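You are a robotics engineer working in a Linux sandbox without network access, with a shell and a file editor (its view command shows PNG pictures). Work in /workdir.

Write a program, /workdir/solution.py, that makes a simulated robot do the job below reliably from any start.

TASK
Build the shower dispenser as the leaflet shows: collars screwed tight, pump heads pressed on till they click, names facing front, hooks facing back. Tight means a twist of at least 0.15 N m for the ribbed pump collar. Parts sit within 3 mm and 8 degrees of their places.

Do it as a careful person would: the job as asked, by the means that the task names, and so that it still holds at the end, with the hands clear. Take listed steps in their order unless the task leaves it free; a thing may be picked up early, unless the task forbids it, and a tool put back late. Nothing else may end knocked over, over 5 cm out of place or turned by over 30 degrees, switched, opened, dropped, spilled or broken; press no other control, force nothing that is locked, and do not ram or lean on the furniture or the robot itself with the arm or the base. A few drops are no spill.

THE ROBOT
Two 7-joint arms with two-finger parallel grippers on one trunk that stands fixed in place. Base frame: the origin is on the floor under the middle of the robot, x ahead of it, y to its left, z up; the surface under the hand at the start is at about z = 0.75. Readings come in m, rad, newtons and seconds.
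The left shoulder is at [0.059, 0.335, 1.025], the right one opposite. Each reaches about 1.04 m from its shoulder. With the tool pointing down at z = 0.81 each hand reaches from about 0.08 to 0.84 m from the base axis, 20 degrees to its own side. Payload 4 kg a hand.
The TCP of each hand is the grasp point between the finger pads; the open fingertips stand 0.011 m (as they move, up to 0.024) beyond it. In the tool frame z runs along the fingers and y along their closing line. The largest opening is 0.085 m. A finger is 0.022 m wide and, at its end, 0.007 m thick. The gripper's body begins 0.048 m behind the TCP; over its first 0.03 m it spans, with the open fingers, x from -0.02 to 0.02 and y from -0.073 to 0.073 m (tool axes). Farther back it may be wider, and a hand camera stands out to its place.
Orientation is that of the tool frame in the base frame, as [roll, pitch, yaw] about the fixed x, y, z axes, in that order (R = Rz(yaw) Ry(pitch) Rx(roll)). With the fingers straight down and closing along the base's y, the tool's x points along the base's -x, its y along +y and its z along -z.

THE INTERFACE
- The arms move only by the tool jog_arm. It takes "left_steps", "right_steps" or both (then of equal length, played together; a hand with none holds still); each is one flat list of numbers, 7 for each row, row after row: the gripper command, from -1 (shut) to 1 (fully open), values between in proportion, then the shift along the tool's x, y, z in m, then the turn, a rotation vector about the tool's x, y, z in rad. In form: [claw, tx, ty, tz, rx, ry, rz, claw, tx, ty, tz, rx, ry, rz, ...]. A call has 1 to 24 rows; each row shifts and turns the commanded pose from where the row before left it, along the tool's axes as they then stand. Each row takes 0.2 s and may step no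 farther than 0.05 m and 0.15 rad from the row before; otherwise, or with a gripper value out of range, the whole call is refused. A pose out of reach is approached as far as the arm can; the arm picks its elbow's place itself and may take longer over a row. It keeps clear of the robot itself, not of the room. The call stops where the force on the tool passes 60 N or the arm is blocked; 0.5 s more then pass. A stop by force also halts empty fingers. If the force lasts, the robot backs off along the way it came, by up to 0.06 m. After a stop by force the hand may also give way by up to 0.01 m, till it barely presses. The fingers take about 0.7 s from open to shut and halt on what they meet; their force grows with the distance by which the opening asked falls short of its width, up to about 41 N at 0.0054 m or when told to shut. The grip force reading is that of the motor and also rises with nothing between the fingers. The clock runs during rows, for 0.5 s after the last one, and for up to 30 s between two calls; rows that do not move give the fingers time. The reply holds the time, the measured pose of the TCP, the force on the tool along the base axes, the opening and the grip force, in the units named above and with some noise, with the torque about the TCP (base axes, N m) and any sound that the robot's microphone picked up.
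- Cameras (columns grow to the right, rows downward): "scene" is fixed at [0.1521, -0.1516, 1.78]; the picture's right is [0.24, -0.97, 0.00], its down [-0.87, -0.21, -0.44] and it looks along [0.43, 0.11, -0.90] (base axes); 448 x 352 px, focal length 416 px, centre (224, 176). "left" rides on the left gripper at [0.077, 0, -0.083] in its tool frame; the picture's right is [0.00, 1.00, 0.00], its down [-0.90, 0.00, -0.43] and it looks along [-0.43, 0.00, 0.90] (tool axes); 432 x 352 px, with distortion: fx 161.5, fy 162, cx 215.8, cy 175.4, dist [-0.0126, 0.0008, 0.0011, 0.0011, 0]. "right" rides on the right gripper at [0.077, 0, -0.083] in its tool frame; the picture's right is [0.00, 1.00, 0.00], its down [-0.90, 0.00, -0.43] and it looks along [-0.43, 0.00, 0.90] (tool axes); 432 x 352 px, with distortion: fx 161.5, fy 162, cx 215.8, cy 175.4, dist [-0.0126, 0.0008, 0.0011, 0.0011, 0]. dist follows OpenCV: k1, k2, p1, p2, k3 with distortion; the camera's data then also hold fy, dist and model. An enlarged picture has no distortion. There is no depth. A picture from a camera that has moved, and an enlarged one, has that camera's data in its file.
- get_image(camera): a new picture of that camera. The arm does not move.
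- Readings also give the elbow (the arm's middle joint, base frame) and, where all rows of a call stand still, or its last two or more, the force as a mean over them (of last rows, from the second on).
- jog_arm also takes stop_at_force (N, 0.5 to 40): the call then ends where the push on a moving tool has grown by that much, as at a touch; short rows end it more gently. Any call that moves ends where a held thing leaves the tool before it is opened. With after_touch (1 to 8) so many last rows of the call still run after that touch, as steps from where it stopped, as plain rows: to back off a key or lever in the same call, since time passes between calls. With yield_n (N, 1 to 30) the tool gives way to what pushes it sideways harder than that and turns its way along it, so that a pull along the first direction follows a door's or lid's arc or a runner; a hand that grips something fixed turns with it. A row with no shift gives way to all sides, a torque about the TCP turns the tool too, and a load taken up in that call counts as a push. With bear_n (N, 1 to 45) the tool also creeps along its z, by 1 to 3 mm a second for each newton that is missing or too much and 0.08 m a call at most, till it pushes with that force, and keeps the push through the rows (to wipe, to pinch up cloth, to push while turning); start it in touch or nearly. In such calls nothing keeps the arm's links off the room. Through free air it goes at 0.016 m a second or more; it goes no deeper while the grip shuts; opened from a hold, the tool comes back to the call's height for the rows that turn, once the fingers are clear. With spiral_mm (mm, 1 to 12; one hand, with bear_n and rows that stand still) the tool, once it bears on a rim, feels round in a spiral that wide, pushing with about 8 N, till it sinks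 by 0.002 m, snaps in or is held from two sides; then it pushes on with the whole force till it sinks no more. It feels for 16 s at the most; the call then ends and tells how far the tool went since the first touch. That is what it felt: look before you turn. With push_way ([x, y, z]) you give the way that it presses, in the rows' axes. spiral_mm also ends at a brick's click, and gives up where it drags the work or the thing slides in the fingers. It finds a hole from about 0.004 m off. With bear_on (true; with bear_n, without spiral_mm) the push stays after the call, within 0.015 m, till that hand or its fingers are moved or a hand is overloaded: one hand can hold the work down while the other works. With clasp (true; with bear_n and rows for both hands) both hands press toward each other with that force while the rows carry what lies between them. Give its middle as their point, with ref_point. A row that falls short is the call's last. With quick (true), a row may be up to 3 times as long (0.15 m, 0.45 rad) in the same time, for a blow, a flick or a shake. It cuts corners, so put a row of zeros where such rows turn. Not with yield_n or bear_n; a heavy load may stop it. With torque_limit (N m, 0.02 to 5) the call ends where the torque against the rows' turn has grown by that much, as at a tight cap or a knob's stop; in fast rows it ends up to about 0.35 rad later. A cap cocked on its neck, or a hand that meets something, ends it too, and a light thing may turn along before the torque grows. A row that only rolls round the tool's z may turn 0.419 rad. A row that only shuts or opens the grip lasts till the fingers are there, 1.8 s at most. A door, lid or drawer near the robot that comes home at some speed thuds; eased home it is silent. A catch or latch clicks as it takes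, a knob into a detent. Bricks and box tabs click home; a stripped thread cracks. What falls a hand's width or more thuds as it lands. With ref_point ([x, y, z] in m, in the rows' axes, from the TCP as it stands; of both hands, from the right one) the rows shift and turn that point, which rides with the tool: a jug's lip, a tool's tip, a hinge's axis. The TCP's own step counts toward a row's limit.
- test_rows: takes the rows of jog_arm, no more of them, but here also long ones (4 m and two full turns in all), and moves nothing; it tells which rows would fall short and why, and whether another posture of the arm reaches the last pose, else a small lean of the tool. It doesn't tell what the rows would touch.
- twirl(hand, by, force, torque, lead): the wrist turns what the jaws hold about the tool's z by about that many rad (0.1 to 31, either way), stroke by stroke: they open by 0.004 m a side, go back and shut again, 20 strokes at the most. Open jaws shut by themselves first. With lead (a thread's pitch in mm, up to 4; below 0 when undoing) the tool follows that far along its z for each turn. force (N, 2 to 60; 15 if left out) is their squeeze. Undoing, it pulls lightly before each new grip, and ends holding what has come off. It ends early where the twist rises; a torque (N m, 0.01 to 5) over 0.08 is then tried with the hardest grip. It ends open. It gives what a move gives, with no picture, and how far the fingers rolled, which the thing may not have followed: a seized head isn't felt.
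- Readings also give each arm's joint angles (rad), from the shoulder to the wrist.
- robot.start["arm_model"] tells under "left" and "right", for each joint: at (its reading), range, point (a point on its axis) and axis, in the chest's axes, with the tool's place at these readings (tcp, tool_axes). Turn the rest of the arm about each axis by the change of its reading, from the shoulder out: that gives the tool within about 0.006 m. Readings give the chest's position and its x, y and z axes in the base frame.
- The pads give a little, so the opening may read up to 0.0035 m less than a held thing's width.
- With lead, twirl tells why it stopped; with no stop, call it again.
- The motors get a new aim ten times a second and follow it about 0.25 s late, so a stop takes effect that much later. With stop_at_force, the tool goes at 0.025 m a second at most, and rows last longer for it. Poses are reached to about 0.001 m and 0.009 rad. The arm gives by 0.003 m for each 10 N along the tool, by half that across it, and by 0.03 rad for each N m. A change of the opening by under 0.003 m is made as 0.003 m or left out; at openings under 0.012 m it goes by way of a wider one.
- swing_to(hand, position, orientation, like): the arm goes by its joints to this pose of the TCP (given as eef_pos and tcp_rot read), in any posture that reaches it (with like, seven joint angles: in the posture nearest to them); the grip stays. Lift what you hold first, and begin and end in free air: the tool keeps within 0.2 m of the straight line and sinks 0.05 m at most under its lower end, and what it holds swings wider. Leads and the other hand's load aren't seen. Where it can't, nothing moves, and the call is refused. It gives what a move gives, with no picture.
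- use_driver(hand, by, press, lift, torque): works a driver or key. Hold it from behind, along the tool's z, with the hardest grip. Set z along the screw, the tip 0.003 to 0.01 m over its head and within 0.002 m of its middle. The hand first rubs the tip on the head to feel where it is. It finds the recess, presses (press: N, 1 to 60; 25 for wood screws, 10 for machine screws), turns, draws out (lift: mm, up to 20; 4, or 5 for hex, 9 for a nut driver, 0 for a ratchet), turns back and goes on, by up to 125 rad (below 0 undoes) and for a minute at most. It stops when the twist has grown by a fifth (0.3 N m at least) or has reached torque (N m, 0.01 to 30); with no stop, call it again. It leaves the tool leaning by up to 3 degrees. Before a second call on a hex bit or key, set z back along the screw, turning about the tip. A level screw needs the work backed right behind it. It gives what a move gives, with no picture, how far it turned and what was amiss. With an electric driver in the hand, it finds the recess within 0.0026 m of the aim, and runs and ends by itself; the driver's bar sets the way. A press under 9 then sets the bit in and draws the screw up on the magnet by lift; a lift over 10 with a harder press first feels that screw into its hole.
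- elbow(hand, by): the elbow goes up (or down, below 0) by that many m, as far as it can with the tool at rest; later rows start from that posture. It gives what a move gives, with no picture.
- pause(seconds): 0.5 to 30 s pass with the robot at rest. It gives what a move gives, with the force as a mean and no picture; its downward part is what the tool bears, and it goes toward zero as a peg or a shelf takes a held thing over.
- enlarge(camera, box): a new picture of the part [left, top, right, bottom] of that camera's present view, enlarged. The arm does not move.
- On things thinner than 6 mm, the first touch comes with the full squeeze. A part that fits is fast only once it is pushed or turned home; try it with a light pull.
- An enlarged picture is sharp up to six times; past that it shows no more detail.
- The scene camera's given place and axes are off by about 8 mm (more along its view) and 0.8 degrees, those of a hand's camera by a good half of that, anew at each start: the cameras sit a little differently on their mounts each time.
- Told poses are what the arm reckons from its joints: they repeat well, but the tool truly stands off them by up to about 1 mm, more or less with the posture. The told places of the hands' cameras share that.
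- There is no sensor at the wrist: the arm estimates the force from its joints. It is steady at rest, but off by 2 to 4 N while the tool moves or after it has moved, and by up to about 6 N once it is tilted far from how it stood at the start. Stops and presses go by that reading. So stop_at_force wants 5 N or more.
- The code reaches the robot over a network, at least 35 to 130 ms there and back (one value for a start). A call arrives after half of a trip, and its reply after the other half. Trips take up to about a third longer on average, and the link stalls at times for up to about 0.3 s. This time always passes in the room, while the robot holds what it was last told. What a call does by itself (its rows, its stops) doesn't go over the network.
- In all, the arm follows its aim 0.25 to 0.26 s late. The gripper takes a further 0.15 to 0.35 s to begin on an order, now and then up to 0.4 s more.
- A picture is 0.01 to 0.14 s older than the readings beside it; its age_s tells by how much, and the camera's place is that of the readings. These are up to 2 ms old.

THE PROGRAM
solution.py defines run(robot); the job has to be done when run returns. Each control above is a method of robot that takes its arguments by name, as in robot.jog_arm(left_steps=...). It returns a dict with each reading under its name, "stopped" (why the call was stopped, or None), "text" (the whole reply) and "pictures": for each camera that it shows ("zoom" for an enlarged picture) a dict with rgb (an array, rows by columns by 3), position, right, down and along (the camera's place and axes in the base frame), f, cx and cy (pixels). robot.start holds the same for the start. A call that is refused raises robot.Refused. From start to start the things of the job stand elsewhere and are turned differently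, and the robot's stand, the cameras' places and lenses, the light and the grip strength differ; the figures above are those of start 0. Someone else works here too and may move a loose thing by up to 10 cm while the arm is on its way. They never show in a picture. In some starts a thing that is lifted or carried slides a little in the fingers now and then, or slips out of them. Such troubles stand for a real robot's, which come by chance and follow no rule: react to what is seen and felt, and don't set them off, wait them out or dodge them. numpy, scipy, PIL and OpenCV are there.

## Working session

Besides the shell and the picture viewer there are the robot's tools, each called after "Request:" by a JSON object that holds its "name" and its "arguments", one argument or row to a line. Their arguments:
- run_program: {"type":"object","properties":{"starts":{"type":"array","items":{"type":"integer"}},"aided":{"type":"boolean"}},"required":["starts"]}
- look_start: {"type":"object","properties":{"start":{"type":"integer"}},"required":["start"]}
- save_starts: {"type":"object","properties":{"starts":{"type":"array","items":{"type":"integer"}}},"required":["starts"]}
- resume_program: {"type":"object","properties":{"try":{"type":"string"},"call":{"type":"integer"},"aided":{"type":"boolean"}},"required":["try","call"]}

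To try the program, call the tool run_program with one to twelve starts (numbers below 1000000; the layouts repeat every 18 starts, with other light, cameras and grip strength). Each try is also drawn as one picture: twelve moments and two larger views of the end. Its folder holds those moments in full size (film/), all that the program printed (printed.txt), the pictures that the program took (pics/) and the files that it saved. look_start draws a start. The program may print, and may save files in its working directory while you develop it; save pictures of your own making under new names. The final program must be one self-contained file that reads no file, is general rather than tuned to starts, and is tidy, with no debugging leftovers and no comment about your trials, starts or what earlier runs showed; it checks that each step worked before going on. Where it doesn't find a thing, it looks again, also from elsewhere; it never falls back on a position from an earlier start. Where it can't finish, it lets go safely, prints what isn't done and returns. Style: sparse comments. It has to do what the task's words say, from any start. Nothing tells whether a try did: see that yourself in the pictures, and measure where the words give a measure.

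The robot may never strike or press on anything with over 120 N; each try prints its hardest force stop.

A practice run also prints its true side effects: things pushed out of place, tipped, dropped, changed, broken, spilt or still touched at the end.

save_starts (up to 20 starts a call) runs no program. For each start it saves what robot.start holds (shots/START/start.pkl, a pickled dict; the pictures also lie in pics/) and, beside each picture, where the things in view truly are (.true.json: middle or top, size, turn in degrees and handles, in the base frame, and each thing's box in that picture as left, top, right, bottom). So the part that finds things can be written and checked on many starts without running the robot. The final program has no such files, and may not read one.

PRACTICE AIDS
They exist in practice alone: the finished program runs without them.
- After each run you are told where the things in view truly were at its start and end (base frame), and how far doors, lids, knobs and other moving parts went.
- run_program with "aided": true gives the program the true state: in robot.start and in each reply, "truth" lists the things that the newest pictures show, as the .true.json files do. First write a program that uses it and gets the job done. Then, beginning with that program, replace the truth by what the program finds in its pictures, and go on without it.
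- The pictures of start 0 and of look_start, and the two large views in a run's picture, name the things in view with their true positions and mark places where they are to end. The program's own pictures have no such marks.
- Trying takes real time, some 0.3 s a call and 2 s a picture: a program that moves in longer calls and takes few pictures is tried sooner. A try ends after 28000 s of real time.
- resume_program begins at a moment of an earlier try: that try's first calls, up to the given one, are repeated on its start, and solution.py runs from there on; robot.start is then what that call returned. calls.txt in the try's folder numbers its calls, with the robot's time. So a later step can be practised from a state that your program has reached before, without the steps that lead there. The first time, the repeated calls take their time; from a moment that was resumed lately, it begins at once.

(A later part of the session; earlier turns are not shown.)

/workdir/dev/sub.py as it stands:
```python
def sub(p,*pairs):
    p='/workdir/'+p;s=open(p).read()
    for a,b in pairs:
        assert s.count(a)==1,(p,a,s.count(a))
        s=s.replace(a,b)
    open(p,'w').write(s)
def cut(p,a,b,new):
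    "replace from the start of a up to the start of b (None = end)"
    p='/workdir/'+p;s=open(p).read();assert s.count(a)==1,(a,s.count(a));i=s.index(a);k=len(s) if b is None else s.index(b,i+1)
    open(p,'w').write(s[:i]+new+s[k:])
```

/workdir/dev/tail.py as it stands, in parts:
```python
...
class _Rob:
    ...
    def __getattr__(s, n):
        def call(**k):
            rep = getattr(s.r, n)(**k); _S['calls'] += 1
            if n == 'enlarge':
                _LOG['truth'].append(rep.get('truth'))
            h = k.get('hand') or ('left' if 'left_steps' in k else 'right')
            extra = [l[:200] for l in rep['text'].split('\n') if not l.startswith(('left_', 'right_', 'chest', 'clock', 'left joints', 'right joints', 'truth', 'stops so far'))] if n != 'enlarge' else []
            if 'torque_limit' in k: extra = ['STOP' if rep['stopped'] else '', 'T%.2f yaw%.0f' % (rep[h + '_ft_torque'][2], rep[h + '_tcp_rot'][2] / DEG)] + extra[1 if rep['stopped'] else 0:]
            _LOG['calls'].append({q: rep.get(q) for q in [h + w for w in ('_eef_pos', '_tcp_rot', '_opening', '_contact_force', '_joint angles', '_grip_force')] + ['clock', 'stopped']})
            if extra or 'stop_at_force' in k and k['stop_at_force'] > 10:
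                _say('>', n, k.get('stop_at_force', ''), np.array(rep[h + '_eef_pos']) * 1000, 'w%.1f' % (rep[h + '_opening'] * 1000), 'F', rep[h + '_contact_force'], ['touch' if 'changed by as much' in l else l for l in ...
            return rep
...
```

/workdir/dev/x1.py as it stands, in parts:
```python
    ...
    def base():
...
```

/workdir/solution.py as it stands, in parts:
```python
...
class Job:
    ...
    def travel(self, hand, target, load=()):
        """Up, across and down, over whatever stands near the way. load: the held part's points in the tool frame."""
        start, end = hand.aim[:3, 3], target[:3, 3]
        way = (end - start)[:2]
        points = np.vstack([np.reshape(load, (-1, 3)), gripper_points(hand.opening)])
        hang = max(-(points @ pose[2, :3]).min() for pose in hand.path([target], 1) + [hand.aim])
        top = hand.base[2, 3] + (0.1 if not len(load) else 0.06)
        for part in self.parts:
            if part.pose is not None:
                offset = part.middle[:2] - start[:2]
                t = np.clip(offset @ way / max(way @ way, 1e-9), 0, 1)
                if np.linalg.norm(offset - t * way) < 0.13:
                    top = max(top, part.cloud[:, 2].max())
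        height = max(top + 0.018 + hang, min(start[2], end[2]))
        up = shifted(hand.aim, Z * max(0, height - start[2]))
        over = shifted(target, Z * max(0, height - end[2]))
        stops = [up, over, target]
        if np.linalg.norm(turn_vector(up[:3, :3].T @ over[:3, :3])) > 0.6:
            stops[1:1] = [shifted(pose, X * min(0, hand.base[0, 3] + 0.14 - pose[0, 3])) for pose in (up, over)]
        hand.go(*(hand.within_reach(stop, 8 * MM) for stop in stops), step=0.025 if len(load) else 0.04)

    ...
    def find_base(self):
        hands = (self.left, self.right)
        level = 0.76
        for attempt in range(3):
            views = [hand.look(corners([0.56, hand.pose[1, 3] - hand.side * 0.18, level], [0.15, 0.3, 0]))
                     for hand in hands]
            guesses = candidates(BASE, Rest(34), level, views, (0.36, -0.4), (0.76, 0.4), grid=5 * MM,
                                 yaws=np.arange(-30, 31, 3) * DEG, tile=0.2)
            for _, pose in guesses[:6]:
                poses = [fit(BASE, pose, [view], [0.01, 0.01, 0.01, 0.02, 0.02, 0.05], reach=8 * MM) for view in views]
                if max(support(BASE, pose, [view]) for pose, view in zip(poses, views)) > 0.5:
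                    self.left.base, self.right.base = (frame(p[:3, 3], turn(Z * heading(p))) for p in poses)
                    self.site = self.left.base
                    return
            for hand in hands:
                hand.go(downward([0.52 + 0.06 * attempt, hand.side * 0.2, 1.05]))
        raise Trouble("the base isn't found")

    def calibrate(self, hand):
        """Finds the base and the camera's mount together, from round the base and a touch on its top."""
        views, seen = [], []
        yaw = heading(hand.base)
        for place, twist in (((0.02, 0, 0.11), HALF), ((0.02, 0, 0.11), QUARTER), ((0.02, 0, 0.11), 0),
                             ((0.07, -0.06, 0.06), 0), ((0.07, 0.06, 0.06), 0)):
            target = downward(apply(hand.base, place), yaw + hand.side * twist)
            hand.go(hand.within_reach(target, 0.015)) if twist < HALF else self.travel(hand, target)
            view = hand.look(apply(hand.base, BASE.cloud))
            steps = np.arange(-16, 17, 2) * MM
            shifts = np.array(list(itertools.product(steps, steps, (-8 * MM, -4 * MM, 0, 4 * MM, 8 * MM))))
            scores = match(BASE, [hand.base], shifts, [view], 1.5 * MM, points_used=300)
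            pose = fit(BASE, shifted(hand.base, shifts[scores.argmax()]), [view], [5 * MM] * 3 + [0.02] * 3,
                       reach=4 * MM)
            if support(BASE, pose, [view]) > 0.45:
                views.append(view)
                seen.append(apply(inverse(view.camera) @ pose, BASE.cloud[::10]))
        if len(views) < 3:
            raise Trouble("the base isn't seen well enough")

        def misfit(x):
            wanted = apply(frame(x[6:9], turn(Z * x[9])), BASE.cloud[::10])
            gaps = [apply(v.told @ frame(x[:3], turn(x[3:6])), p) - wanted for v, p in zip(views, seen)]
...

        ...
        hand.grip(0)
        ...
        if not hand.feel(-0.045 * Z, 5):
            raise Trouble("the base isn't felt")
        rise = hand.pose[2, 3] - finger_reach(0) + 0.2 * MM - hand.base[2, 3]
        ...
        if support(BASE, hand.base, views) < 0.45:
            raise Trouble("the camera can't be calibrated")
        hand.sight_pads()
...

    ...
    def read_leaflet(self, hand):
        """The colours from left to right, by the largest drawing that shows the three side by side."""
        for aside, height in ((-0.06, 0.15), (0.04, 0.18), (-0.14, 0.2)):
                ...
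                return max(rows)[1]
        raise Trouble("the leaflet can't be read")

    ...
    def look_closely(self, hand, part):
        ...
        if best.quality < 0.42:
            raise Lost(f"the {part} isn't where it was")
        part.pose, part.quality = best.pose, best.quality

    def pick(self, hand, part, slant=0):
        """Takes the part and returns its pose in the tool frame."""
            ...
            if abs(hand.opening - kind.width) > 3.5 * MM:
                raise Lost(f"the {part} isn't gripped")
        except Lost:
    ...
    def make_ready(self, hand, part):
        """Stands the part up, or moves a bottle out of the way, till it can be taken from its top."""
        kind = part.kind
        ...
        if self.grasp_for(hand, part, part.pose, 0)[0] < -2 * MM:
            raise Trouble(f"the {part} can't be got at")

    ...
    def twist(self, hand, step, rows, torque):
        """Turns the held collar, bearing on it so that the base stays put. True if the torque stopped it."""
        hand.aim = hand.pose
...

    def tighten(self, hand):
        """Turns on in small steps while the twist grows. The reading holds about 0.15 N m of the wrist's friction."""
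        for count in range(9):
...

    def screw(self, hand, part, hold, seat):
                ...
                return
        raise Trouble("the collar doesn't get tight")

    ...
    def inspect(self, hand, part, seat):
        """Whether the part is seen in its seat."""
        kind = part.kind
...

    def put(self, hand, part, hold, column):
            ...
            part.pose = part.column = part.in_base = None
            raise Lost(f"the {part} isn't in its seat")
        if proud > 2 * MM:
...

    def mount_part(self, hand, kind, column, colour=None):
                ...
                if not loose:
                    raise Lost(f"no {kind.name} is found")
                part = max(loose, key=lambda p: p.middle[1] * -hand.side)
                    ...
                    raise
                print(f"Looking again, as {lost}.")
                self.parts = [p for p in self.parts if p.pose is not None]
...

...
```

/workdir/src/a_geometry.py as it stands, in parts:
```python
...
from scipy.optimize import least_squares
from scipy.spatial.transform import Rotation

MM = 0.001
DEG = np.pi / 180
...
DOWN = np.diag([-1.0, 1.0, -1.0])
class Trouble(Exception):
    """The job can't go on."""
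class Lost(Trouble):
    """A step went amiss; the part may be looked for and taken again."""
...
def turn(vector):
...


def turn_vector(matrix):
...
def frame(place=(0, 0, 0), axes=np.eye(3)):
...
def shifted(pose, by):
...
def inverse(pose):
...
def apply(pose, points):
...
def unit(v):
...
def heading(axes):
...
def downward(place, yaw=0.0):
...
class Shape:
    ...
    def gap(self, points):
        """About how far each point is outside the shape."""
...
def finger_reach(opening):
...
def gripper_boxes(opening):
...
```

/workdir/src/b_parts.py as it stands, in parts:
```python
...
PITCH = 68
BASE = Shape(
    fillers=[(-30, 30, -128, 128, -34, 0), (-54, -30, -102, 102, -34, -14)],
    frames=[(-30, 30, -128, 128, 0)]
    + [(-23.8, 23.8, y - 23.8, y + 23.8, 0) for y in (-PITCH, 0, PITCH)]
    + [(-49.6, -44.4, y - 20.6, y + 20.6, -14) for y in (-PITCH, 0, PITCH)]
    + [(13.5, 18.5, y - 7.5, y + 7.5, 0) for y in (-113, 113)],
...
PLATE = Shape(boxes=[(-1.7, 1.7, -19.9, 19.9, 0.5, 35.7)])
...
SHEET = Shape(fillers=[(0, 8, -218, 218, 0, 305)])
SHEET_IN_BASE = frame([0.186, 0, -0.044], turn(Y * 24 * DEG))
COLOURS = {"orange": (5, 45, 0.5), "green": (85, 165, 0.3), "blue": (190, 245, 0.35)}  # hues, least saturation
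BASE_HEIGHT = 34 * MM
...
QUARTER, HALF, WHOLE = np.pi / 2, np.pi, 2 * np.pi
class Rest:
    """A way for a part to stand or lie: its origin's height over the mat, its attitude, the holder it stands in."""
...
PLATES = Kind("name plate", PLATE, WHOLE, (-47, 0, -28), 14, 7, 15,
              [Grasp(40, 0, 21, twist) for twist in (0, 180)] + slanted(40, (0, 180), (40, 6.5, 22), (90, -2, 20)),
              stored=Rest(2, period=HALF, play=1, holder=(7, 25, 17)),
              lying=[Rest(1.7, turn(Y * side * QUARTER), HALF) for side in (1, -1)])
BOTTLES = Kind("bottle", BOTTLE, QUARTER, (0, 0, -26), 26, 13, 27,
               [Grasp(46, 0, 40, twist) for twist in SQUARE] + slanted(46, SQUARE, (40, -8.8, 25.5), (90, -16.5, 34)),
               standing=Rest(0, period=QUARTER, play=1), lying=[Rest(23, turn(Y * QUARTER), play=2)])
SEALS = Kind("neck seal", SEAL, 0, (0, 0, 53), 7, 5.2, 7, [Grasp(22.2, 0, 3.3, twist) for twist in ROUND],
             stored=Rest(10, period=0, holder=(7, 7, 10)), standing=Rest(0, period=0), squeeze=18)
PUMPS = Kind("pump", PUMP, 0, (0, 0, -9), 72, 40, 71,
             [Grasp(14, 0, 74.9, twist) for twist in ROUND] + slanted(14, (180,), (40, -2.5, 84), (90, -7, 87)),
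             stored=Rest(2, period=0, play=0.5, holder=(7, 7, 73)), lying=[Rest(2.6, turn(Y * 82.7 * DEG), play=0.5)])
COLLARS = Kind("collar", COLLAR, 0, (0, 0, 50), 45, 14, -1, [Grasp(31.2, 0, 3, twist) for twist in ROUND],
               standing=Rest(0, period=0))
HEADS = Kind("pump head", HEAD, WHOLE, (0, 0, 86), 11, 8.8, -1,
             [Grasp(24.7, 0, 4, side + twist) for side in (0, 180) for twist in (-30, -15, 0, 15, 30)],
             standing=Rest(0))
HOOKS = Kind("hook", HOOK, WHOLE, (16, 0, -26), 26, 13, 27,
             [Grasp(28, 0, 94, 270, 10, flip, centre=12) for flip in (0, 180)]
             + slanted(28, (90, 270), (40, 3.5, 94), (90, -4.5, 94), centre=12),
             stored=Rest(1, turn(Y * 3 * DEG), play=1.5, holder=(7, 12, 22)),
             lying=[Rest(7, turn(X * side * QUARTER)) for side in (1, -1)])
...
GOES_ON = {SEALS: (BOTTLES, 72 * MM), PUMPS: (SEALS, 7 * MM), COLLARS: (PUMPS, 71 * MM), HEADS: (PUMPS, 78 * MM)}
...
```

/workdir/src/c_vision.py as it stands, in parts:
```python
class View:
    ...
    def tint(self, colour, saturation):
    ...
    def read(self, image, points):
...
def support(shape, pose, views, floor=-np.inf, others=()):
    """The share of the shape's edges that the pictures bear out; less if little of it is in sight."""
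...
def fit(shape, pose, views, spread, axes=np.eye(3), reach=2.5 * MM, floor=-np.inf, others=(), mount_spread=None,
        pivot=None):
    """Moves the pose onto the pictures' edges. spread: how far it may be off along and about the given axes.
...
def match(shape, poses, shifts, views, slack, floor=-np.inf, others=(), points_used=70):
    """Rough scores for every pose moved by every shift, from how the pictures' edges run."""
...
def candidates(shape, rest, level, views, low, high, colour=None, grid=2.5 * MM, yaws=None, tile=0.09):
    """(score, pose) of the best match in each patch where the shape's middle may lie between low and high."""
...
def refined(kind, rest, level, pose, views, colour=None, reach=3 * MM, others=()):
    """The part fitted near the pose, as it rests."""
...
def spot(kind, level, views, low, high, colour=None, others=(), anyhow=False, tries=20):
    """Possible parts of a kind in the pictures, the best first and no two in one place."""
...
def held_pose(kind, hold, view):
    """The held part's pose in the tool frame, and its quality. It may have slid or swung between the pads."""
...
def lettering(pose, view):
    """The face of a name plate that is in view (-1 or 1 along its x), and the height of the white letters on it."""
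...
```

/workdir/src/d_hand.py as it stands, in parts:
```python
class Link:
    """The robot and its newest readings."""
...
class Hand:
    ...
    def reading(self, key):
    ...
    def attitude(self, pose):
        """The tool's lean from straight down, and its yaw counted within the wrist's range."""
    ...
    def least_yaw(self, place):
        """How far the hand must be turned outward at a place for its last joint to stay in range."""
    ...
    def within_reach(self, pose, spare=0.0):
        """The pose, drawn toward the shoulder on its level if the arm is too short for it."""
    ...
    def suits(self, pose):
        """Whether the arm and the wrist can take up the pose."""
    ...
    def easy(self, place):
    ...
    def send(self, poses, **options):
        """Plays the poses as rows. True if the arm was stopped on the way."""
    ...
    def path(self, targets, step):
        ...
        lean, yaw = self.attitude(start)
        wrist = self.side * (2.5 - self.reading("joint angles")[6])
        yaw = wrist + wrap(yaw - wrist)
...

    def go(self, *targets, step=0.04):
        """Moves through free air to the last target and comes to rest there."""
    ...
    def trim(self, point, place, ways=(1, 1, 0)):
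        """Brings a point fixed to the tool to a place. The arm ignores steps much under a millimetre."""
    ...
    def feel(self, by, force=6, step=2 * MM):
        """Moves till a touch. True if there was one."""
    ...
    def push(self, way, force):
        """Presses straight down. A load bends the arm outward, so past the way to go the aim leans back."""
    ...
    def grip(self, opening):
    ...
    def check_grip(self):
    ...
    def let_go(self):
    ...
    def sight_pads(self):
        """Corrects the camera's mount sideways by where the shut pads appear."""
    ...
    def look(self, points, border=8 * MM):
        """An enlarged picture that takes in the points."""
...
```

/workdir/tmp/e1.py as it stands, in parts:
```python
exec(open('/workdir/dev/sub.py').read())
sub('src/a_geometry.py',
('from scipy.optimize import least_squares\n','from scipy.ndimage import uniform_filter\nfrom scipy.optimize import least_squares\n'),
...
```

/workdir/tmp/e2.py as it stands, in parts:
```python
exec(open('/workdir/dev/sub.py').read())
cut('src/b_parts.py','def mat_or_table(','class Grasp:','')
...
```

```bash
cd /workdir; cat > src/e_job.py <<'EOF'


STEPS = ([(kind, column) for kind in (PLATES, BOTTLES, SEALS) for column in (-1, 0, 1)]
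         + [(kind, column) for kind in (PUMPS, COLLARS, HEADS) for column in (1, 0, -1)] + [(HOOKS, 1), (HOOKS, -1)])


def corners(centre, half):
    return np.asarray(centre) + np.array(list(itertools.product((-1, 1), repeat=3))) * half


def square_grid(span, step, heights=(0,)):
    steps = np.arange(-span, span + step / 2, step)
    return np.array(list(itertools.product(steps, steps, heights)))


def spun(pose, angle):
    return pose @ frame(axes=turn(Z * angle))


def gripper_points(opening):
    boxes = np.array(gripper_boxes(opening) + [(40, 100, -45, 45, -125, -68)]) * MM
    return np.vstack([list(itertools.product(*(np.linspace(a, b, 5) for a, b in box.reshape(3, 2)))) for box in boxes])


class Job:
    def __init__(self, robot):
        self.link = Link(robot)
        self.left, self.right = Hand(self.link, "left"), Hand(self.link, "right")
        self.steps, self.order, self.site = list(STEPS), None, None
        self.parts = []
        self.vacant = []  # (kind, pose) for each emptied holder
        self.misses = []  # parts that weren't where they had been seen

    def hand_for(self, kind):
        return self.left if kind in (PLATES, BOTTLES, SEALS) else self.right

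    def colour_for(self, kind, column):
        return self.order[1 - column] if kind in (PLATES, BOTTLES) else None

    def loose(self, kind, colour):
        return [p for p in self.parts if p.kind is kind and p.colour == colour and not p.seated]

    def fitted(self, kind, column):
        return next((p for p in self.parts if p.seated and p.kind is kind and p.column == column), None)

    # Getting about

    def level(self, hand):
        return hand.base[2, 3] - BASE_HEIGHT

    def obstacles(self, hand, but=None):
        holders = [(kind.stored.holder, shifted(pose, -kind.stored.height * Z)) for kind, pose in self.vacant]
        return ([(p.kind.shape, p.pose) for p in self.parts if p is not but] + holders
                + [(BASE, hand.base), (SHEET, self.site @ SHEET_IN_BASE)])

    def clearance(self, hand, points, but=None):
        return min(shape.gap(apply(inverse(at), points)).min() for shape, at in self.obstacles(hand, but))

    def route(self, hand, target):
        """The legs of a level way to the target. A load is carried over as few things as may be."""
        start, end, middle = hand.aim[:2, 3], target[:2, 3], hand.base[0, 3]
        turning = np.linalg.norm(turn_vector(hand.aim[:3, :3].T @ target[:3, :3])) > 0.6
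        lanes = [np.minimum((start[0], end[0]), middle + 0.14 if turning else np.inf)]
        if hand.part:
            lanes += [(middle + x, middle + x) for x in (-0.1, 0.095)]
        things = np.vstack([apply(hand.base, BASE.cloud)] + [p.cloud for p in self.parts])[::5, :2]
        routes = []
        for first, second in lanes:
            stops = np.array([start, (first, start[1]), (second, end[1]), end])
            legs = [np.linspace(a, b, 1 + int(np.linalg.norm(b - a) / 0.01)) for a, b in zip(stops, stops[1:])]
            over = cdist(np.vstack(legs), things).min(1) < 0.035
            routes.append((len(over) + 5 * over.sum(), legs))
        return min(routes, key=lambda route: route[0])[1]

    def travel(self, hand, target):
        """Up, across and down, over whatever stands near the way."""
        points, legs = gripper_points(hand.opening), self.route(hand, target)
        if hand.part:
            points = np.vstack([points, apply(hand.hold, hand.part.kind.shape.cloud)])
        hang = max(-(points @ pose[2, :3]).min() for pose in hand.path([target], 1) + [hand.aim])
        tops = [p.cloud[:, 2].max() for p in self.parts if cdist(np.vstack(legs), [p.middle[:2]]).min() < 0.13]
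        top = max([hand.base[2, 3] + (0.06 if hand.part else 0.1), *tops])
        height = max(top + 0.018 + hang, min(hand.aim[2, 3], target[2, 3]))
        places = (hand.aim[:2, 3], legs[1][0], legs[2][0], target[:2, 3])
        stops = [frame([*place, max(height, pose[2, 3])], pose[:3, :3])
                 for place, pose in zip(places, (hand.aim, hand.aim, target, target))]
        hand.go(*(hand.within_reach(stop, 8 * MM) for stop in (*stops, target)), step=0.025 if hand.part else 0.04)

    def park(self, hand):
        self.travel(hand, hand.easy(self.site[:3, 3] + [-0.06, hand.side * 0.33, 0.22]))

    # Finding the base, the order and the parts

    def find_base(self):
        hands = (self.left, self.right)
        level = 0.76
        for attempt in range(3):
            views = [hand.look(corners([0.56, hand.pose[1, 3] - hand.side * 0.18, level], [0.15, 0.3, 0]))
                     for hand in hands]
            guesses = candidates(BASE, Rest(34), level, views, (0.36, -0.4), (0.76, 0.4), grid=5 * MM,
                                 yaws=np.arange(-30, 31, 3) * DEG, tile=0.2)
            for _, pose in guesses[:6]:
                poses = [fit(BASE, pose, [view], [0.01, 0.01, 0.01, 0.02, 0.02, 0.05], reach=8 * MM) for view in views]
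                if max(support(BASE, pose, [view]) for pose, view in zip(poses, views)) > 0.5:
                    self.left.base, self.right.base = (frame(p[:3, 3], turn(Z * heading(p))) for p in poses)
                    self.site = self.left.base
                    return
            for hand in hands:
                hand.go(downward([0.52 + 0.06 * attempt, hand.side * 0.2, 1.05]))
        raise Trouble("the base isn't found")

    def calibrate(self, hand):
        """Finds the base and the camera's mount together, from round the base and a touch on its top."""
        views, seen = [], []
        yaw = heading(hand.base)
        shifts = square_grid(16 * MM, 2 * MM, np.arange(-8, 9, 4) * MM)
        for place, twist in (((0.02, 0, 0.11), HALF), ((0.02, 0, 0.11), QUARTER), ((0.02, 0, 0.11), 0),
                             ((0.07, -0.06, 0.06), 0), ((0.07, 0.06, 0.06), 0)):
            target = downward(apply(hand.base, place), yaw + hand.side * twist)
            hand.go(hand.within_reach(target, 0.015)) if twist < HALF else self.travel(hand, target)
            view = hand.look(apply(hand.base, BASE.cloud))
            scores = match(BASE, [hand.base], shifts, [view], 1.5 * MM, points_used=300)
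            pose = fit(BASE, shifted(hand.base, shifts[scores.argmax()]), [view], [5 * MM] * 3 + [0.02] * 3,
                       reach=4 * MM)
            if support(BASE, pose, [view]) > 0.45:
                views.append(view)
                seen.append(apply(inverse(view.camera) @ pose, BASE.cloud[::10]))
        if len(views) < 3:
            raise Trouble("the base isn't seen well enough")

        def misfit(x):
            wanted = apply(frame(x[6:9], turn(Z * x[9])), BASE.cloud[::10])
            gaps = [apply(v.told @ frame(x[:3], turn(x[3:6])), p) - wanted for v, p in zip(views, seen)]
            return np.r_[np.ravel(gaps) / MM, x[:3] / (4 * MM), x[3:6] / 0.01]

        x = least_squares(misfit, np.r_[hand.mount, hand.base[:3, 3], yaw], x_scale=MM).x
        hand.mount[:], hand.base = x[:6], frame(x[6:9], turn(Z * x[9]))
        hand.grip(0)
        hand.go(*(downward(apply(hand.base, [-0.012, 0.11 * hand.side, z]), yaw) for z in (0.065, 0.045)))
        if not hand.feel(-0.045 * Z, 5):
            raise Trouble("the base isn't felt")
        rise = hand.pose[2, 3] - finger_reach(0) + 0.2 * MM - hand.base[2, 3]
        hand.go(shifted(hand.aim, 0.06 * Z))
        hand.mount[:3] += rise * views[0].told[2, :3]
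        hand.base = fit(BASE, shifted(hand.base, rise * Z), views, [2 * MM, 2 * MM, 0, 0, 0, 0.01], reach=2 * MM,
                        mount_spread=[2 * MM] * 3 + [0.01] * 3)
        if support(BASE, hand.base, views) < 0.45:
            raise Trouble("the camera can't be calibrated")
        hand.sight_pads()
        self.site = hand.base

    def base_in_view(self, hand, span):
        """The quality and the pose of the base in a new picture, sought within the span of where it was."""
        def others(pose):
            return [(hand.part.kind.shape, hand.load)] + [(p.kind.shape, pose @ p.in_base)
                                                          for p in self.parts if p.seated]

        def judged(pose):
            pose = fit(BASE, pose, [view], [2 * MM, 2 * MM, 0, 0, 0, 0.02], others=others(pose))
            return support(BASE, pose, [view], others=others(pose)), pose

        view = hand.look(apply(hand.base, BASE.cloud), span - 15 * MM)
        best = judged(hand.base)
        if best[0] < 0.5:
            shifts, poses = square_grid(span, 2 * MM), [spun(hand.base, a * DEG) for a in range(-20, 21)]
            scores = match(BASE, poses, shifts, [view], 1.5 * MM, others=others(hand.base), points_used=150)
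            i, k = np.unravel_index(scores.argmax(), scores.shape)
            moved = judged(shifted(poses[i], shifts[k]))
            if moved[0] > best[0] + 0.07:
                return moved
        return best

    def check_base(self, hand):
        """The base stands loose, so it is looked at before each part goes on. True if it is about where it was."""
        quality, pose = self.base_in_view(hand, 0.03)
        near = quality > 0.38
        if not near:
            hand.go(hand.within_reach(shifted(hand.aim, 0.07 * Z), 8 * MM))
            quality, pose = self.base_in_view(hand, 0.12)
            if quality < 0.38:
                raise Lost("the base isn't seen")
        move = pose @ inverse(hand.base)
        near &= np.linalg.norm(apply(pose, BASE.cloud) - apply(hand.base, BASE.cloud), axis=1).max() < 10 * MM
        self.left.base, self.right.base = move @ self.left.base, move @ self.right.base
        for part in self.parts:
            if part.seated:
                part.pose = hand.base @ part.in_base
        return near

    def read_leaflet(self, hand):
        """The colours from left to right, by the largest drawing that shows the three side by side."""
        for aside, height in ((-0.06, 0.15), (0.04, 0.18), (-0.14, 0.2)):
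            lean = turn(Z * heading(hand.base)) @ turn(-0.5 * Y) @ DOWN
            self.travel(hand, frame(apply(hand.base, [0.06, aside, height]), lean))
            view = hand.look(apply(hand.base, corners([0.21, 0, 0], [0.03, 0.22, 0.04])))
            blobs = []
            for colour in COLOURS:
                mask = np.uint8(view.tint(colour, 0.65 * COLOURS[colour][2]))
                _, _, stats, centres = cv2.connectedComponentsWithStats(mask)
                blobs.append([(colour, c, max(s[2:4])) for s, c in zip(stats[1:], centres[1:]) if s[4] > 30])
            rows = []
            for three in itertools.product(*blobs):
                names, centres, sizes = zip(*sorted(three, key=lambda blob: -blob[1][0]))
                size, (first, second) = np.mean(sizes), np.diff(centres, axis=0)
                if (np.ptp(sizes) < 0.3 * size and np.linalg.norm(first - second) < 0.3 * size
                        and size < -first[0] < 2 * size and abs(first[1]) < 0.5 * size):
                    rows.append((size, names))
            if rows:
                return max(rows)[1]
        raise Trouble("the leaflet can't be read")

    def side_of(self, hand, inner):
        """The corners of the hand's stretch of the table, from `inner` beside the base's middle outward."""
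        ends = self.site[:2, 3] + [[-0.19, hand.side * inner], [0.27, hand.side * 0.57]]
        return ends.min(0), ends.max(0)

    def overview(self, hand, low, high, height):
        """Pictures from above that show each place between two corners from several sides."""
        views, level, (inner, outer) = [], self.level(hand), self.side_of(hand, -0.1)
        count = np.maximum(2, np.round((high - low) / 0.15)).astype(int)
        hand.grip(0.085)
        for i, k in itertools.product(*map(range, count)):
            x, y = low + (high - low) * (np.array([i, count[1] - 1 - k if i % 2 else k]) + 0.5) / count
            place = np.clip([x + 0.03, y], inner, outer - [0.11, 0])
            self.travel(hand, hand.easy(np.r_[place, level + height]))
            views.append(hand.look(corners([x, y, level], [0.13, 0.16, 0]), 0))
        return views

    def needed(self, kind, colour):
        return sum(k is kind and self.colour_for(k, column) == colour for k, column in self.steps)

    def times_missed(self, part):
        return sum(p.kind is part.kind and np.linalg.norm(p.middle - part.middle) < 0.01 for p in self.misses)

    def survey(self, hand, low, high, height=0.2, lost=None):
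        """Finds afresh the hand's loose parts between two corners. Those of the kind `lost` may lie anyhow."""
        views = self.overview(hand, low, high, height)
        kinds = [k for k in (BOTTLES, PLATES, SEALS, PUMPS, HOOKS, COLLARS, HEADS) if self.hand_for(k) is hand]
        self.parts = [p for p in self.parts if p.seated or p.kind not in kinds
                      or (abs(p.middle[:2] - (low + high) / 2) > (high - low) / 2 - 0.02).any()]
        for kind, colour in itertools.product(kinds, (*self.order, None)):
            count = self.needed(kind, colour) - len(self.loose(kind, colour))
            if count > 0:
                found = spot(kind, self.level(hand), views, low, high, colour, self.obstacles(hand), kind is lost)
                for part in found:
                    part.quality -= 0.1 * self.times_missed(part)
                self.parts += [p for p in sorted(found, key=lambda p: -p.quality)[:count] if p.quality > 0.35]

    def search(self, hand, kind, colour, place, height):
        """Looks round the place, and then over the hand's whole side, till no part of that sort is missing."""
        for low, high in ((place[:2] - 0.14, place[:2] + 0.14), self.side_of(hand, -0.16)):
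            self.survey(hand, low, high, height, kind)
            if sum(p.quality > 0.48 for p in self.loose(kind, colour)) >= self.needed(kind, colour):
                return

    # Picking up and setting down

    def grasp_for(self, hand, part, pose, slant):
        """The room round the best grasp of about that slant on the part in that pose, and the grasp."""
        kind, options = part.kind, []
        grasps = [grasp for grasp in kind.grasps if abs(grasp.slant - slant) <= 10]
        wish = QUARTER if kind is BOTTLES else max(0, hand.least_yaw(pose[:3, 3]) + 0.2)
        floor = apply(pose, kind.shape.cloud)[:, 2].min()
        for grasp in grasps:
            tool, points = pose @ grasp.pose, gripper_points(grasp.width + 12 * MM)
            if hand.suits(tool) and apply(tool, points)[:, 2].min() > floor - 0.5 * MM:
                room = self.clearance(hand, apply(tool, np.vstack([points, points - 0.02 * Z])), part)
                awkward = abs(hand.side * hand.attitude(tool)[1] - wish) - 3 * tool[2, 0]
                options.append((min(room, 6 * MM) - awkward * MM, room, grasp))
        return max(options, key=lambda option: option[0])[1:] if options else (-1, None)

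    def miss(self, part, why):
        self.parts.remove(part)
        self.misses.append(part)
        raise Lost(f"the {part} {why}")

    def look_closely(self, hand, part):
        level = self.level(hand)
        view = hand.look(part.cloud[part.cloud[:, 2] > level + part.rest.hidden], 12 * MM)
        tries = [refined(part.kind, part.rest, level, shifted(part.pose, shift * 3 * MM), [view], part.colour)
                 for shift in (0 * X, X, -X, Y, -Y)]
        best = max(tries, key=lambda again: again.quality)
        if best.quality < 0.42 - 0.06 * self.times_missed(part):
            self.miss(part, "isn't where it was")
        part.pose, part.quality = best.pose, best.quality

    def look_in_hand(self, hand, also=()):
        """Finds how the held part sits in the fingers now. Returns the picture."""
        hand.check_grip()
        cloud = apply(hand.load, hand.part.kind.shape.cloud)
        view = hand.look(np.vstack([cloud, cloud - 6 * MM * Z, np.reshape(also, (-1, 3))]))
        hand.hold, hand.part.quality = held_pose(hand.part.kind, hand.hold, view)
        return view

    def take_hold(self, hand, tool):
        """Feels forward to the tool's pose and grips. True if the fingers hold something of the right width."""
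        touched = hand.feel(tool[:3, 3] - hand.aim[:3, 3], step=5 * MM)
        if touched and np.linalg.norm((hand.pose - tool)[:3, 3]) > 3 * MM:
            return False
        hand.trim(np.zeros(3), tool[:3, 3], (1, 1, 0.6))
        return True

    def pick(self, hand, part, slant=0):
        kind, grasp = part.kind, self.grasp_for(hand, part, part.pose, slant)[1]
        tool, hand.width = part.pose @ grasp.pose, grasp.width
        back = (tool[2, 3] - part.cloud[:, 2].max() - 0.04) / tool[2, 2] * -tool[:3, 2]
        hand.grip(grasp.width + 12 * MM)
        self.travel(hand, shifted(tool, back))
        self.look_closely(hand, part)
        tool = part.pose @ grasp.pose
        hand.go(shifted(tool, back - 8 * MM * unit(back)))
        touched = hand.feel(tool[:3, 3] - hand.aim[:3, 3], step=5 * MM)
        if not touched or np.linalg.norm((hand.pose - tool)[:3, 3]) < 3 * MM:
            hand.trim(np.zeros(3), tool[:3, 3], (1, 1, 0.6))
            hand.grip(kind.squeeze)
        if not -(7 if kind.squeeze else 3.5) * MM < hand.opening - grasp.width < 3.5 * MM:
            hand.grip(grasp.width + 12 * MM)
            hand.go(shifted(hand.aim, back))
            self.miss(part, "isn't gripped")
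        self.parts.remove(part)
        hand.part, hand.hold = part, inverse(hand.pose) @ part.pose
        hand.hold[1, 3] -= apply(hand.hold, grasp.pose[:3, 3])[1]
        way = Z
        if part.rest.holder:
            way = part.pose[:3, 2]
            foot = apply(part.pose, Z * part.rest.hidden / 2)[:2]
            self.vacant.append((kind, frame([*foot, self.level(hand) + part.rest.height], turn(Z * heading(part.pose)))))
        hand.go(shifted(hand.aim, max(0.012, part.rest.hidden + 0.008) * way), step=8 * MM)
        view = self.look_in_hand(hand)
        if kind is PLATES:
            side, letters = lettering(hand.load, view)
            if (side > 0) == (letters is not None):
                hand.hold = spun(hand.hold, HALF)

    def places_for(self, hand, rest):
        """Poses in which the held part could be left to rest that way."""
        kind = hand.part.kind
        twists = np.arange(0, WHOLE, (rest.period if rest.holder else kind.period) or 30 * DEG)
        if rest.holder:
            return [spun(pose, twist) for owner, pose in self.vacant if owner is kind for twist in twists]
        poses = []
        for x, y in itertools.product(np.arange(-0.08, 0.13, 0.04), np.arange(0.2, 0.37, 0.04)):
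            place = self.site[:3, 3] * [1, 1, 0] + [x, hand.side * y, self.level(hand) + rest.height]
            if self.clearance(hand, (place + 5 * MM * Z)[None]) > 0.025:
                turns = [turn(Z * yaw) @ rest.axes for yaw in np.arange(0, WHOLE, 30 * DEG)]
                poses += [spun(frame(place - axes @ kind.shape.middle * [1, 1, 0], axes), twist)
                          for axes in turns for twist in (twists[:1] if rest is kind.standing else twists)]
        return poses

    def free_place(self, hand):
        """A pose and a rest for the held part: upright if the hold allows, else lying, to be taken at a slant."""
        part, kind, points = hand.part, hand.part.kind, gripper_points(hand.width + 12 * MM)
        for rest in (kind.standing or kind.stored, *kind.lying):
            options = []
            for pose in self.places_for(hand, rest):
                tool = pose @ inverse(hand.hold)
                if hand.suits(tool) and apply(tool, points)[:, 2].min() > self.level(hand) - 0.5 * MM:
                    room = self.clearance(hand, apply(tool, points))
                    if not rest.holder:
                        room = min(room, self.clearance(hand, apply(pose, kind.shape.cloud)) - 5 * MM)
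                    options.append((min(room, 0.03) + 0.02 * tool[0, 2], room, pose))
            for _, room, pose in sorted(options, key=lambda option: -option[0]):
                if room > 2 * MM and self.grasp_for(hand, part, pose, 40 if rest in kind.lying else 0)[0] > 3 * MM:
                    return pose, rest
        raise Trouble(f"there is no room to put the {part} down")

    def put_down(self, hand):
        part, (pose, rest) = hand.part, self.free_place(hand)
        depth = part.kind.entry if rest.holder else 0
        self.travel(hand, shifted(pose @ inverse(hand.hold), (depth + 0.022) * Z))
        self.look_in_hand(hand)
        hand.go(shifted(pose @ inverse(hand.hold), (depth + 6 * MM) * Z))
        if rest.holder:
            self.lower_in(hand, pose)
            self.vacant = [(kind, at) for kind, at in self.vacant if not np.allclose(at[:3, 3], pose[:3, 3])]
            pose = pose @ frame(axes=rest.axes)
        else:
            hand.feel(-0.02 * Z, 5, 1.5 * MM)
        part.pose, part.rest = shifted(pose, (hand.load - pose)[:3, 3] * [1, 1, 0]), rest
        self.parts.append(part)
        hand.let_go()
        hand.go(hand.aim @ frame(-0.07 * Z), step=0.015)

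    def find_top(self, hand, plate):
        """The letters lie in a plate's upper half. One that lies on them has most likely fallen forward."""
        self.travel(hand, hand.easy(plate.middle + 0.06 * Z))
        self.look_closely(hand, plate)
        letters = lettering(plate.pose, hand.look(plate.cloud))[1]
        if plate.pose[0, 2] > 0 if letters is None else letters < PLATE.middle[2]:
            plate.pose = plate.pose @ frame(2 * PLATE.middle, turn(X * HALF))

    def make_ready(self, hand, part):
        """Stands the part up, or moves a bottle out of the way, till it can be taken from its top."""
        if part.kind is PLATES and abs(part.pose[2, 2]) < 0.5:
            self.find_top(hand, part)
        for _ in range(4):
            room, grasp = self.grasp_for(hand, part, part.pose, 0)
            bottles = [p for p in self.parts if p.kind is BOTTLES and p is not part and not p.seated
                       and np.linalg.norm(p.middle - part.middle) < 0.13]
            if room > 2 * MM:
                return
            moves = [(part, 40), (part, 90)][:1 if grasp else 2]
            moves += [(p, slant) for p in sorted(bottles, key=lambda p: np.linalg.norm(p.middle - part.middle))
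                      for slant in (0, 40, 90)]
            move = next((m for least in (2 * MM, -2 * MM) for m in moves
                         if self.grasp_for(hand, m[0], m[0].pose, m[1])[0] > least > room), None)
            if not move:
                break
            self.pick(hand, *move)
            self.put_down(hand)
        if self.grasp_for(hand, part, part.pose, 0)[0] < -2 * MM:
            self.miss(part, "can't be got at")

    # Fitting

    def seat_for(self, hand, kind, column):
        seat = hand.base @ frame(kind.seat + Y * column * (113 if kind is HOOKS else PITCH) * MM)
        if kind in GOES_ON:
            below = self.fitted(GOES_ON[kind][0], column)
            seat[:2, 3] = apply(below.pose, Z * below.kind.top)[:2]
        return seat

    def tool_over(self, hand, seat, height):
        """The tool's pose that holds its part so high over the point of entry, turned as suits the wrist."""
        kind = hand.part.kind
        wish = hand.side * QUARTER if kind is BOTTLES else 0
        poses = [spun(seat, twist) @ inverse(hand.hold) for twist in np.arange(0, WHOLE, kind.period or DEG)]
        return shifted(min(poses, key=lambda pose: abs(hand.attitude(pose)[1] - wish)), (kind.entry + height) * Z)

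    def aim_at(self, hand, column):
        """Carries the held part over its seat and looks at it and at what it goes on. Returns the seat."""
        kind = hand.part.kind
        aside = 14 * MM * hand.side * Y * (kind is HEADS)  # else the spout hides the pump's stem
        for _ in range(2):
            self.travel(hand, shifted(self.tool_over(hand, self.seat_for(hand, kind, column), 0.028), aside))
            if self.check_base(hand):
                break
        if kind not in GOES_ON:
            self.look_in_hand(hand)
            return self.seat_for(hand, kind, column)
        below = self.fitted(GOES_ON[kind][0], column)
        shape, floor = below.kind.shape, below.pose[2, 3] + GOES_ON[kind][1]
        view = self.look_in_hand(hand, below.cloud[below.cloud[:, 2] > floor])
        load, shifts = [(kind.shape, hand.load)], square_grid(4 * MM, 0.5 * MM)
        scores = match(shape, [below.pose], shifts, [view], 0.3 * MM, floor, load, 150)
        least = 0.3
        for shift, reach in ((0 * X, 2 * MM), (shifts[scores.argmax()], MM)):
            pose = fit(shape, shifted(hand.base @ below.in_base, shift), [view], [MM, MM, 0, 0, 0, 0], reach=reach,
                       floor=floor, others=load)
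            quality = support(shape, pose, [view], floor, load)
            if quality > least:
                least, below.pose = quality + 0.04, pose
        below.in_base = inverse(hand.base) @ below.pose
        return self.seat_for(hand, kind, column)

    def height_over(self, hand, seat):
        return hand.load[2, 3] - seat[2, 3]

    def lower_in(self, hand, seat):
        """Lowers the held part till it is past every rim, trying round about where it meets one."""
        kind, rings = hand.part.kind, [(0, 1), (0.8, 6), (1.6, 8), (2.4, 10)]
        offsets = [r * MM * turn(Z * WHOLE * (k + i / 2) / n)[:, 0] for i, (r, n) in enumerate(rings) for k in range(n)]
        for count, offset in enumerate(offsets):
            hand.trim(hand.hold[:3, 3], seat[:3, 3] + offset)
            hand.feel(-Z * (self.height_over(hand, seat) + 4 * MM))
            if self.height_over(hand, seat) < kind.inside:
                return
            hand.check_grip()
            if count % 6 == 0:
                self.look_in_hand(hand)
                if self.height_over(hand, seat) < kind.inside:
                    return
            hand.send([shifted(hand.aim, Z * max(2.5 * MM, kind.entry - self.height_over(hand, seat)))] * 3)
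        raise Lost(f"the {hand.part} doesn't go in")

    def twist(self, hand, step, rows, torque):
        """Turns the held collar, bearing on it so that the base stays put. True if the torque stopped it."""
        hand.aim = hand.pose
        stopped = hand.send([spun(hand.aim, step * k) for k in range(rows)], bear_n=15, torque_limit=torque)
        hand.aim = hand.pose
        return stopped

    def tighten(self, hand):
        """Turns on in small steps while the twist grows. The reading holds about 0.15 N m of the wrist's friction."""
        torques = [0, 0]
        for count in range(11):
            self.twist(hand, 0.025, 4, 0.8)
            torques.append(hand.reading("ft_torque")[2])
            if torques[-1] > 0.75 or np.mean(torques[-3:]) > 0.52 or sum(t > 0.38 for t in torques) > 4:
                return True
            if count >= 3 and max(torques[-2:]) < 0.22:
                break
        return False

    def screw(self, hand, seat):
        turned = 0
        for _ in range(30):
            start = hand.reading("joint angles")[6]
            if start < -1.6:
                hand.grip(hand.width + 10 * MM)
                hand.go(downward(hand.pose[:3, 3]))
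                hand.grip(0)
                if abs(hand.opening - hand.width) > 3.5 * MM:
                    raise Trouble("the collar isn't gripped")
                continue
            tight = self.twist(hand, 0.18, min(24, int((start + 2.1) / 0.18) + 1), 0.26) and self.tighten(hand)
            turned += start - hand.reading("joint angles")[6]
            if tight and (turned > 9 or self.height_over(hand, seat) < 3 * MM):
                return
            if tight:  # it is cocked on its thread
                self.twist(hand, -0.18, 2 + int((2.5 - hand.reading("joint angles")[6]) / 0.18), 1.0)
                turned = 0
        raise Trouble("the collar doesn't get tight")

    def press(self, hand, part):
        """Feels the part's top with the shut fingertips and presses it home. Returns how far it stays proud."""
        kind = part.kind
        home = frame(apply(part.pose, Z * kind.top) + finger_reach(0) * Z, turn(Z * hand.attitude(hand.aim)[1]) @ DOWN)

        def gauge(above):
            hand.go(shifted(home, above * Z))
            hand.feel(-(above + 5 * MM) * Z, step=3 * MM)
            return hand.pose[2, 3] - home[2, 3]

        hand.grip(0)
        proud = gauge(kind.entry + 0.012)
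        for force in {PUMPS: (40, 50), HEADS: (40, 50)}.get(kind, (15,)):
            if -2 * MM < proud < kind.inside + 2 * MM and (proud > 1.5 * MM or force < 50):
                hand.push(max(0, proud), force)
                proud = gauge(max(0, proud) + 5 * MM)
        hand.go(shifted(home, (max(0, proud) + 0.02) * Z))
        return proud

    def inspect(self, hand, part):
        """Whether the part is seen in its seat."""
        kind, seat = part.kind, part.pose
        floor = seat[2, 3] + kind.hidden
        view = hand.look(part.cloud[part.cloud[:, 2] > floor])
        spread = [MM, MM, 0.2 * MM, 0.005, 0.02 if kind is HOOKS else 0.002, 0.03 if kind.period else 0]
        leans = [seat @ frame(axes=turn(Y * a * DEG)) for a in ((0, 1.5, 3) if kind is HOOKS else (0,))]
        poses = [fit(kind.shape, pose, [view], spread, floor=floor, pivot=seat[:3, 3]) for pose in leans]
        part.quality, pose = max(((support(kind.shape, p, [view], floor), p) for p in poses), key=lambda e: e[0])
        if part.quality < 0.45 or np.linalg.norm(pose[:3, 3] - seat[:3, 3]) > 2.5 * MM:
            return False
        part.pose, part.in_base = pose, inverse(hand.base) @ pose
        return True

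    def leave_perched(self, hand, part, height):
        part.pose, part.in_base = shifted(part.pose, height * Z), None
        part.rest = Rest((part.pose[2, 3] - self.level(hand)) / MM, period=part.kind.period, play=5)

    def put(self, hand, column):
        """Fits the held part and checks it. False if it is left loose over its seat, to be taken again."""
        part, kind = hand.part, hand.part.kind
        seat, fell = self.seat_for(hand, kind, column), False
        try:
            seat = self.aim_at(hand, column)
            hand.go(self.tool_over(hand, seat, 6 * MM), step=0.012)
            self.lower_in(hand, seat)
        except Slipped:
            fell = True
            if np.linalg.norm((hand.load - seat)[:2, 3]) > 0.02:
                raise
        hand.part, part.pose, part.column, part.in_base = None, seat, column, inverse(hand.base) @ seat
        self.parts.append(part)
        if kind is COLLARS and not fell:
            self.screw(hand, seat)
        for force in () if fell else {PUMPS: (30, 40), SEALS: (), COLLARS: ()}.get(kind, (14,)):
            if self.height_over(hand, seat) > 2 * MM:
                hand.push(self.height_over(hand, seat), force)
        home = not fell and self.height_over(hand, seat) < 2.5 * MM
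        hand.let_go()
        hand.go(shifted(hand.aim, Z * max(0, part.cloud[:, 2].max() + 0.045 - hand.aim[2, 3])), step=0.015)
        if fell and kind in (COLLARS, HEADS):
            self.leave_perched(hand, part, 7 * MM)
            return False
        if kind is COLLARS or kind not in (SEALS, HEADS) and self.inspect(hand, part) and (home or kind is not PUMPS):
            return True
        proud = self.press(hand, part)
        if proud < -2 * MM:
            self.miss(part, "isn't in its seat")
        if proud > 2.5 * MM and kind is PUMPS:
            raise Trouble("a pump is stuck above its seat")
        if proud > 2.5 * MM:
            self.leave_perched(hand, part, proud)
            return False
        self.inspect(hand, part)
        return True

    def free_hand(self, hand):
        hand.aim = hand.pose
        if hand.part:
            self.put_down(hand)
        elif hand.claw < 1:
            hand.let_go()

    def mount_part(self, hand, kind, column):
        colour, mishap = self.colour_for(kind, column), None
        for attempt in range(6):
            try:
                if mishap is not None:
                    self.free_hand(hand)
                    self.search(hand, kind, colour, mishap, 0.19 + 0.015 * attempt)
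                    mishap = None
                if not self.loose(kind, colour):
                    raise Lost(f"no {kind.name} is found")
                part = min(self.loose(kind, colour), key=lambda p: abs(p.middle[1] - hand.base[1, 3]))
                self.make_ready(hand, part)
                self.pick(hand, part)
                if self.put(hand, column):
                    return
            except Lost as lost:
                if self.fitted(kind, column):
                    raise
                print(f"Looking again, as {lost}.")
                mishap = hand.pose[:3, 3]
        raise Trouble(f"a {kind.name} can't be fitted")

    def build(self):
        left, right = self.left, self.right
        self.find_base()
        self.park(left)
        self.calibrate(right)
        self.order = self.read_leaflet(right)
        self.survey(right, *self.side_of(right, 0.11))
        self.park(right)
        self.calibrate(left)
        self.survey(left, *self.side_of(left, 0.11))
        hand = left
        while self.steps:
            kind, column = self.steps[0]
            if self.hand_for(kind) is not hand:
                self.park(hand)
                hand = self.hand_for(kind)
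            self.mount_part(hand, kind, column)
            del self.steps[0]
        self.park(hand)

    def give_up(self):
        """Puts down what is held and draws the hands clear."""
        for hand in (self.left, self.right) if self.site is not None else ():
            try:
                self.free_hand(hand)
                self.park(hand)
            except (Trouble, self.link.robot.Refused) as trouble:
                print(f"The {hand.name} hand isn't clear, as {trouble}.")


def run(robot):
    job = Job(robot)
    try:
        job.build()
    except (Trouble, robot.Refused) as trouble:
        places = {1: "left", 0: "middle", -1: "right"}
        print(f"Stopped, as {trouble}. Not done:",
              ", ".join(f"the {places[column]} {kind.name}" for kind, column in job.steps) or "clearing the hands")
        job.give_up()
EOF
python3 - <<'EOF'
exec(open('/workdir/dev/sub.py').read())
sub('src/a_geometry.py',("from scipy.spatial.transform import Rotation","from scipy.spatial.distance import cdist\nfrom scipy.spatial.transform import Rotation"))
cut('src/e_job.py','    def take_hold(','    def pick(','')
EOF
grep -n "heard" src/*.py
```

```text
src/d_hand.py:7:        self.robot, self.readings, self.heard = robot, robot.start, ""
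src/d_hand.py:11:        self.heard += str(self.readings.get("heard", ""))
```

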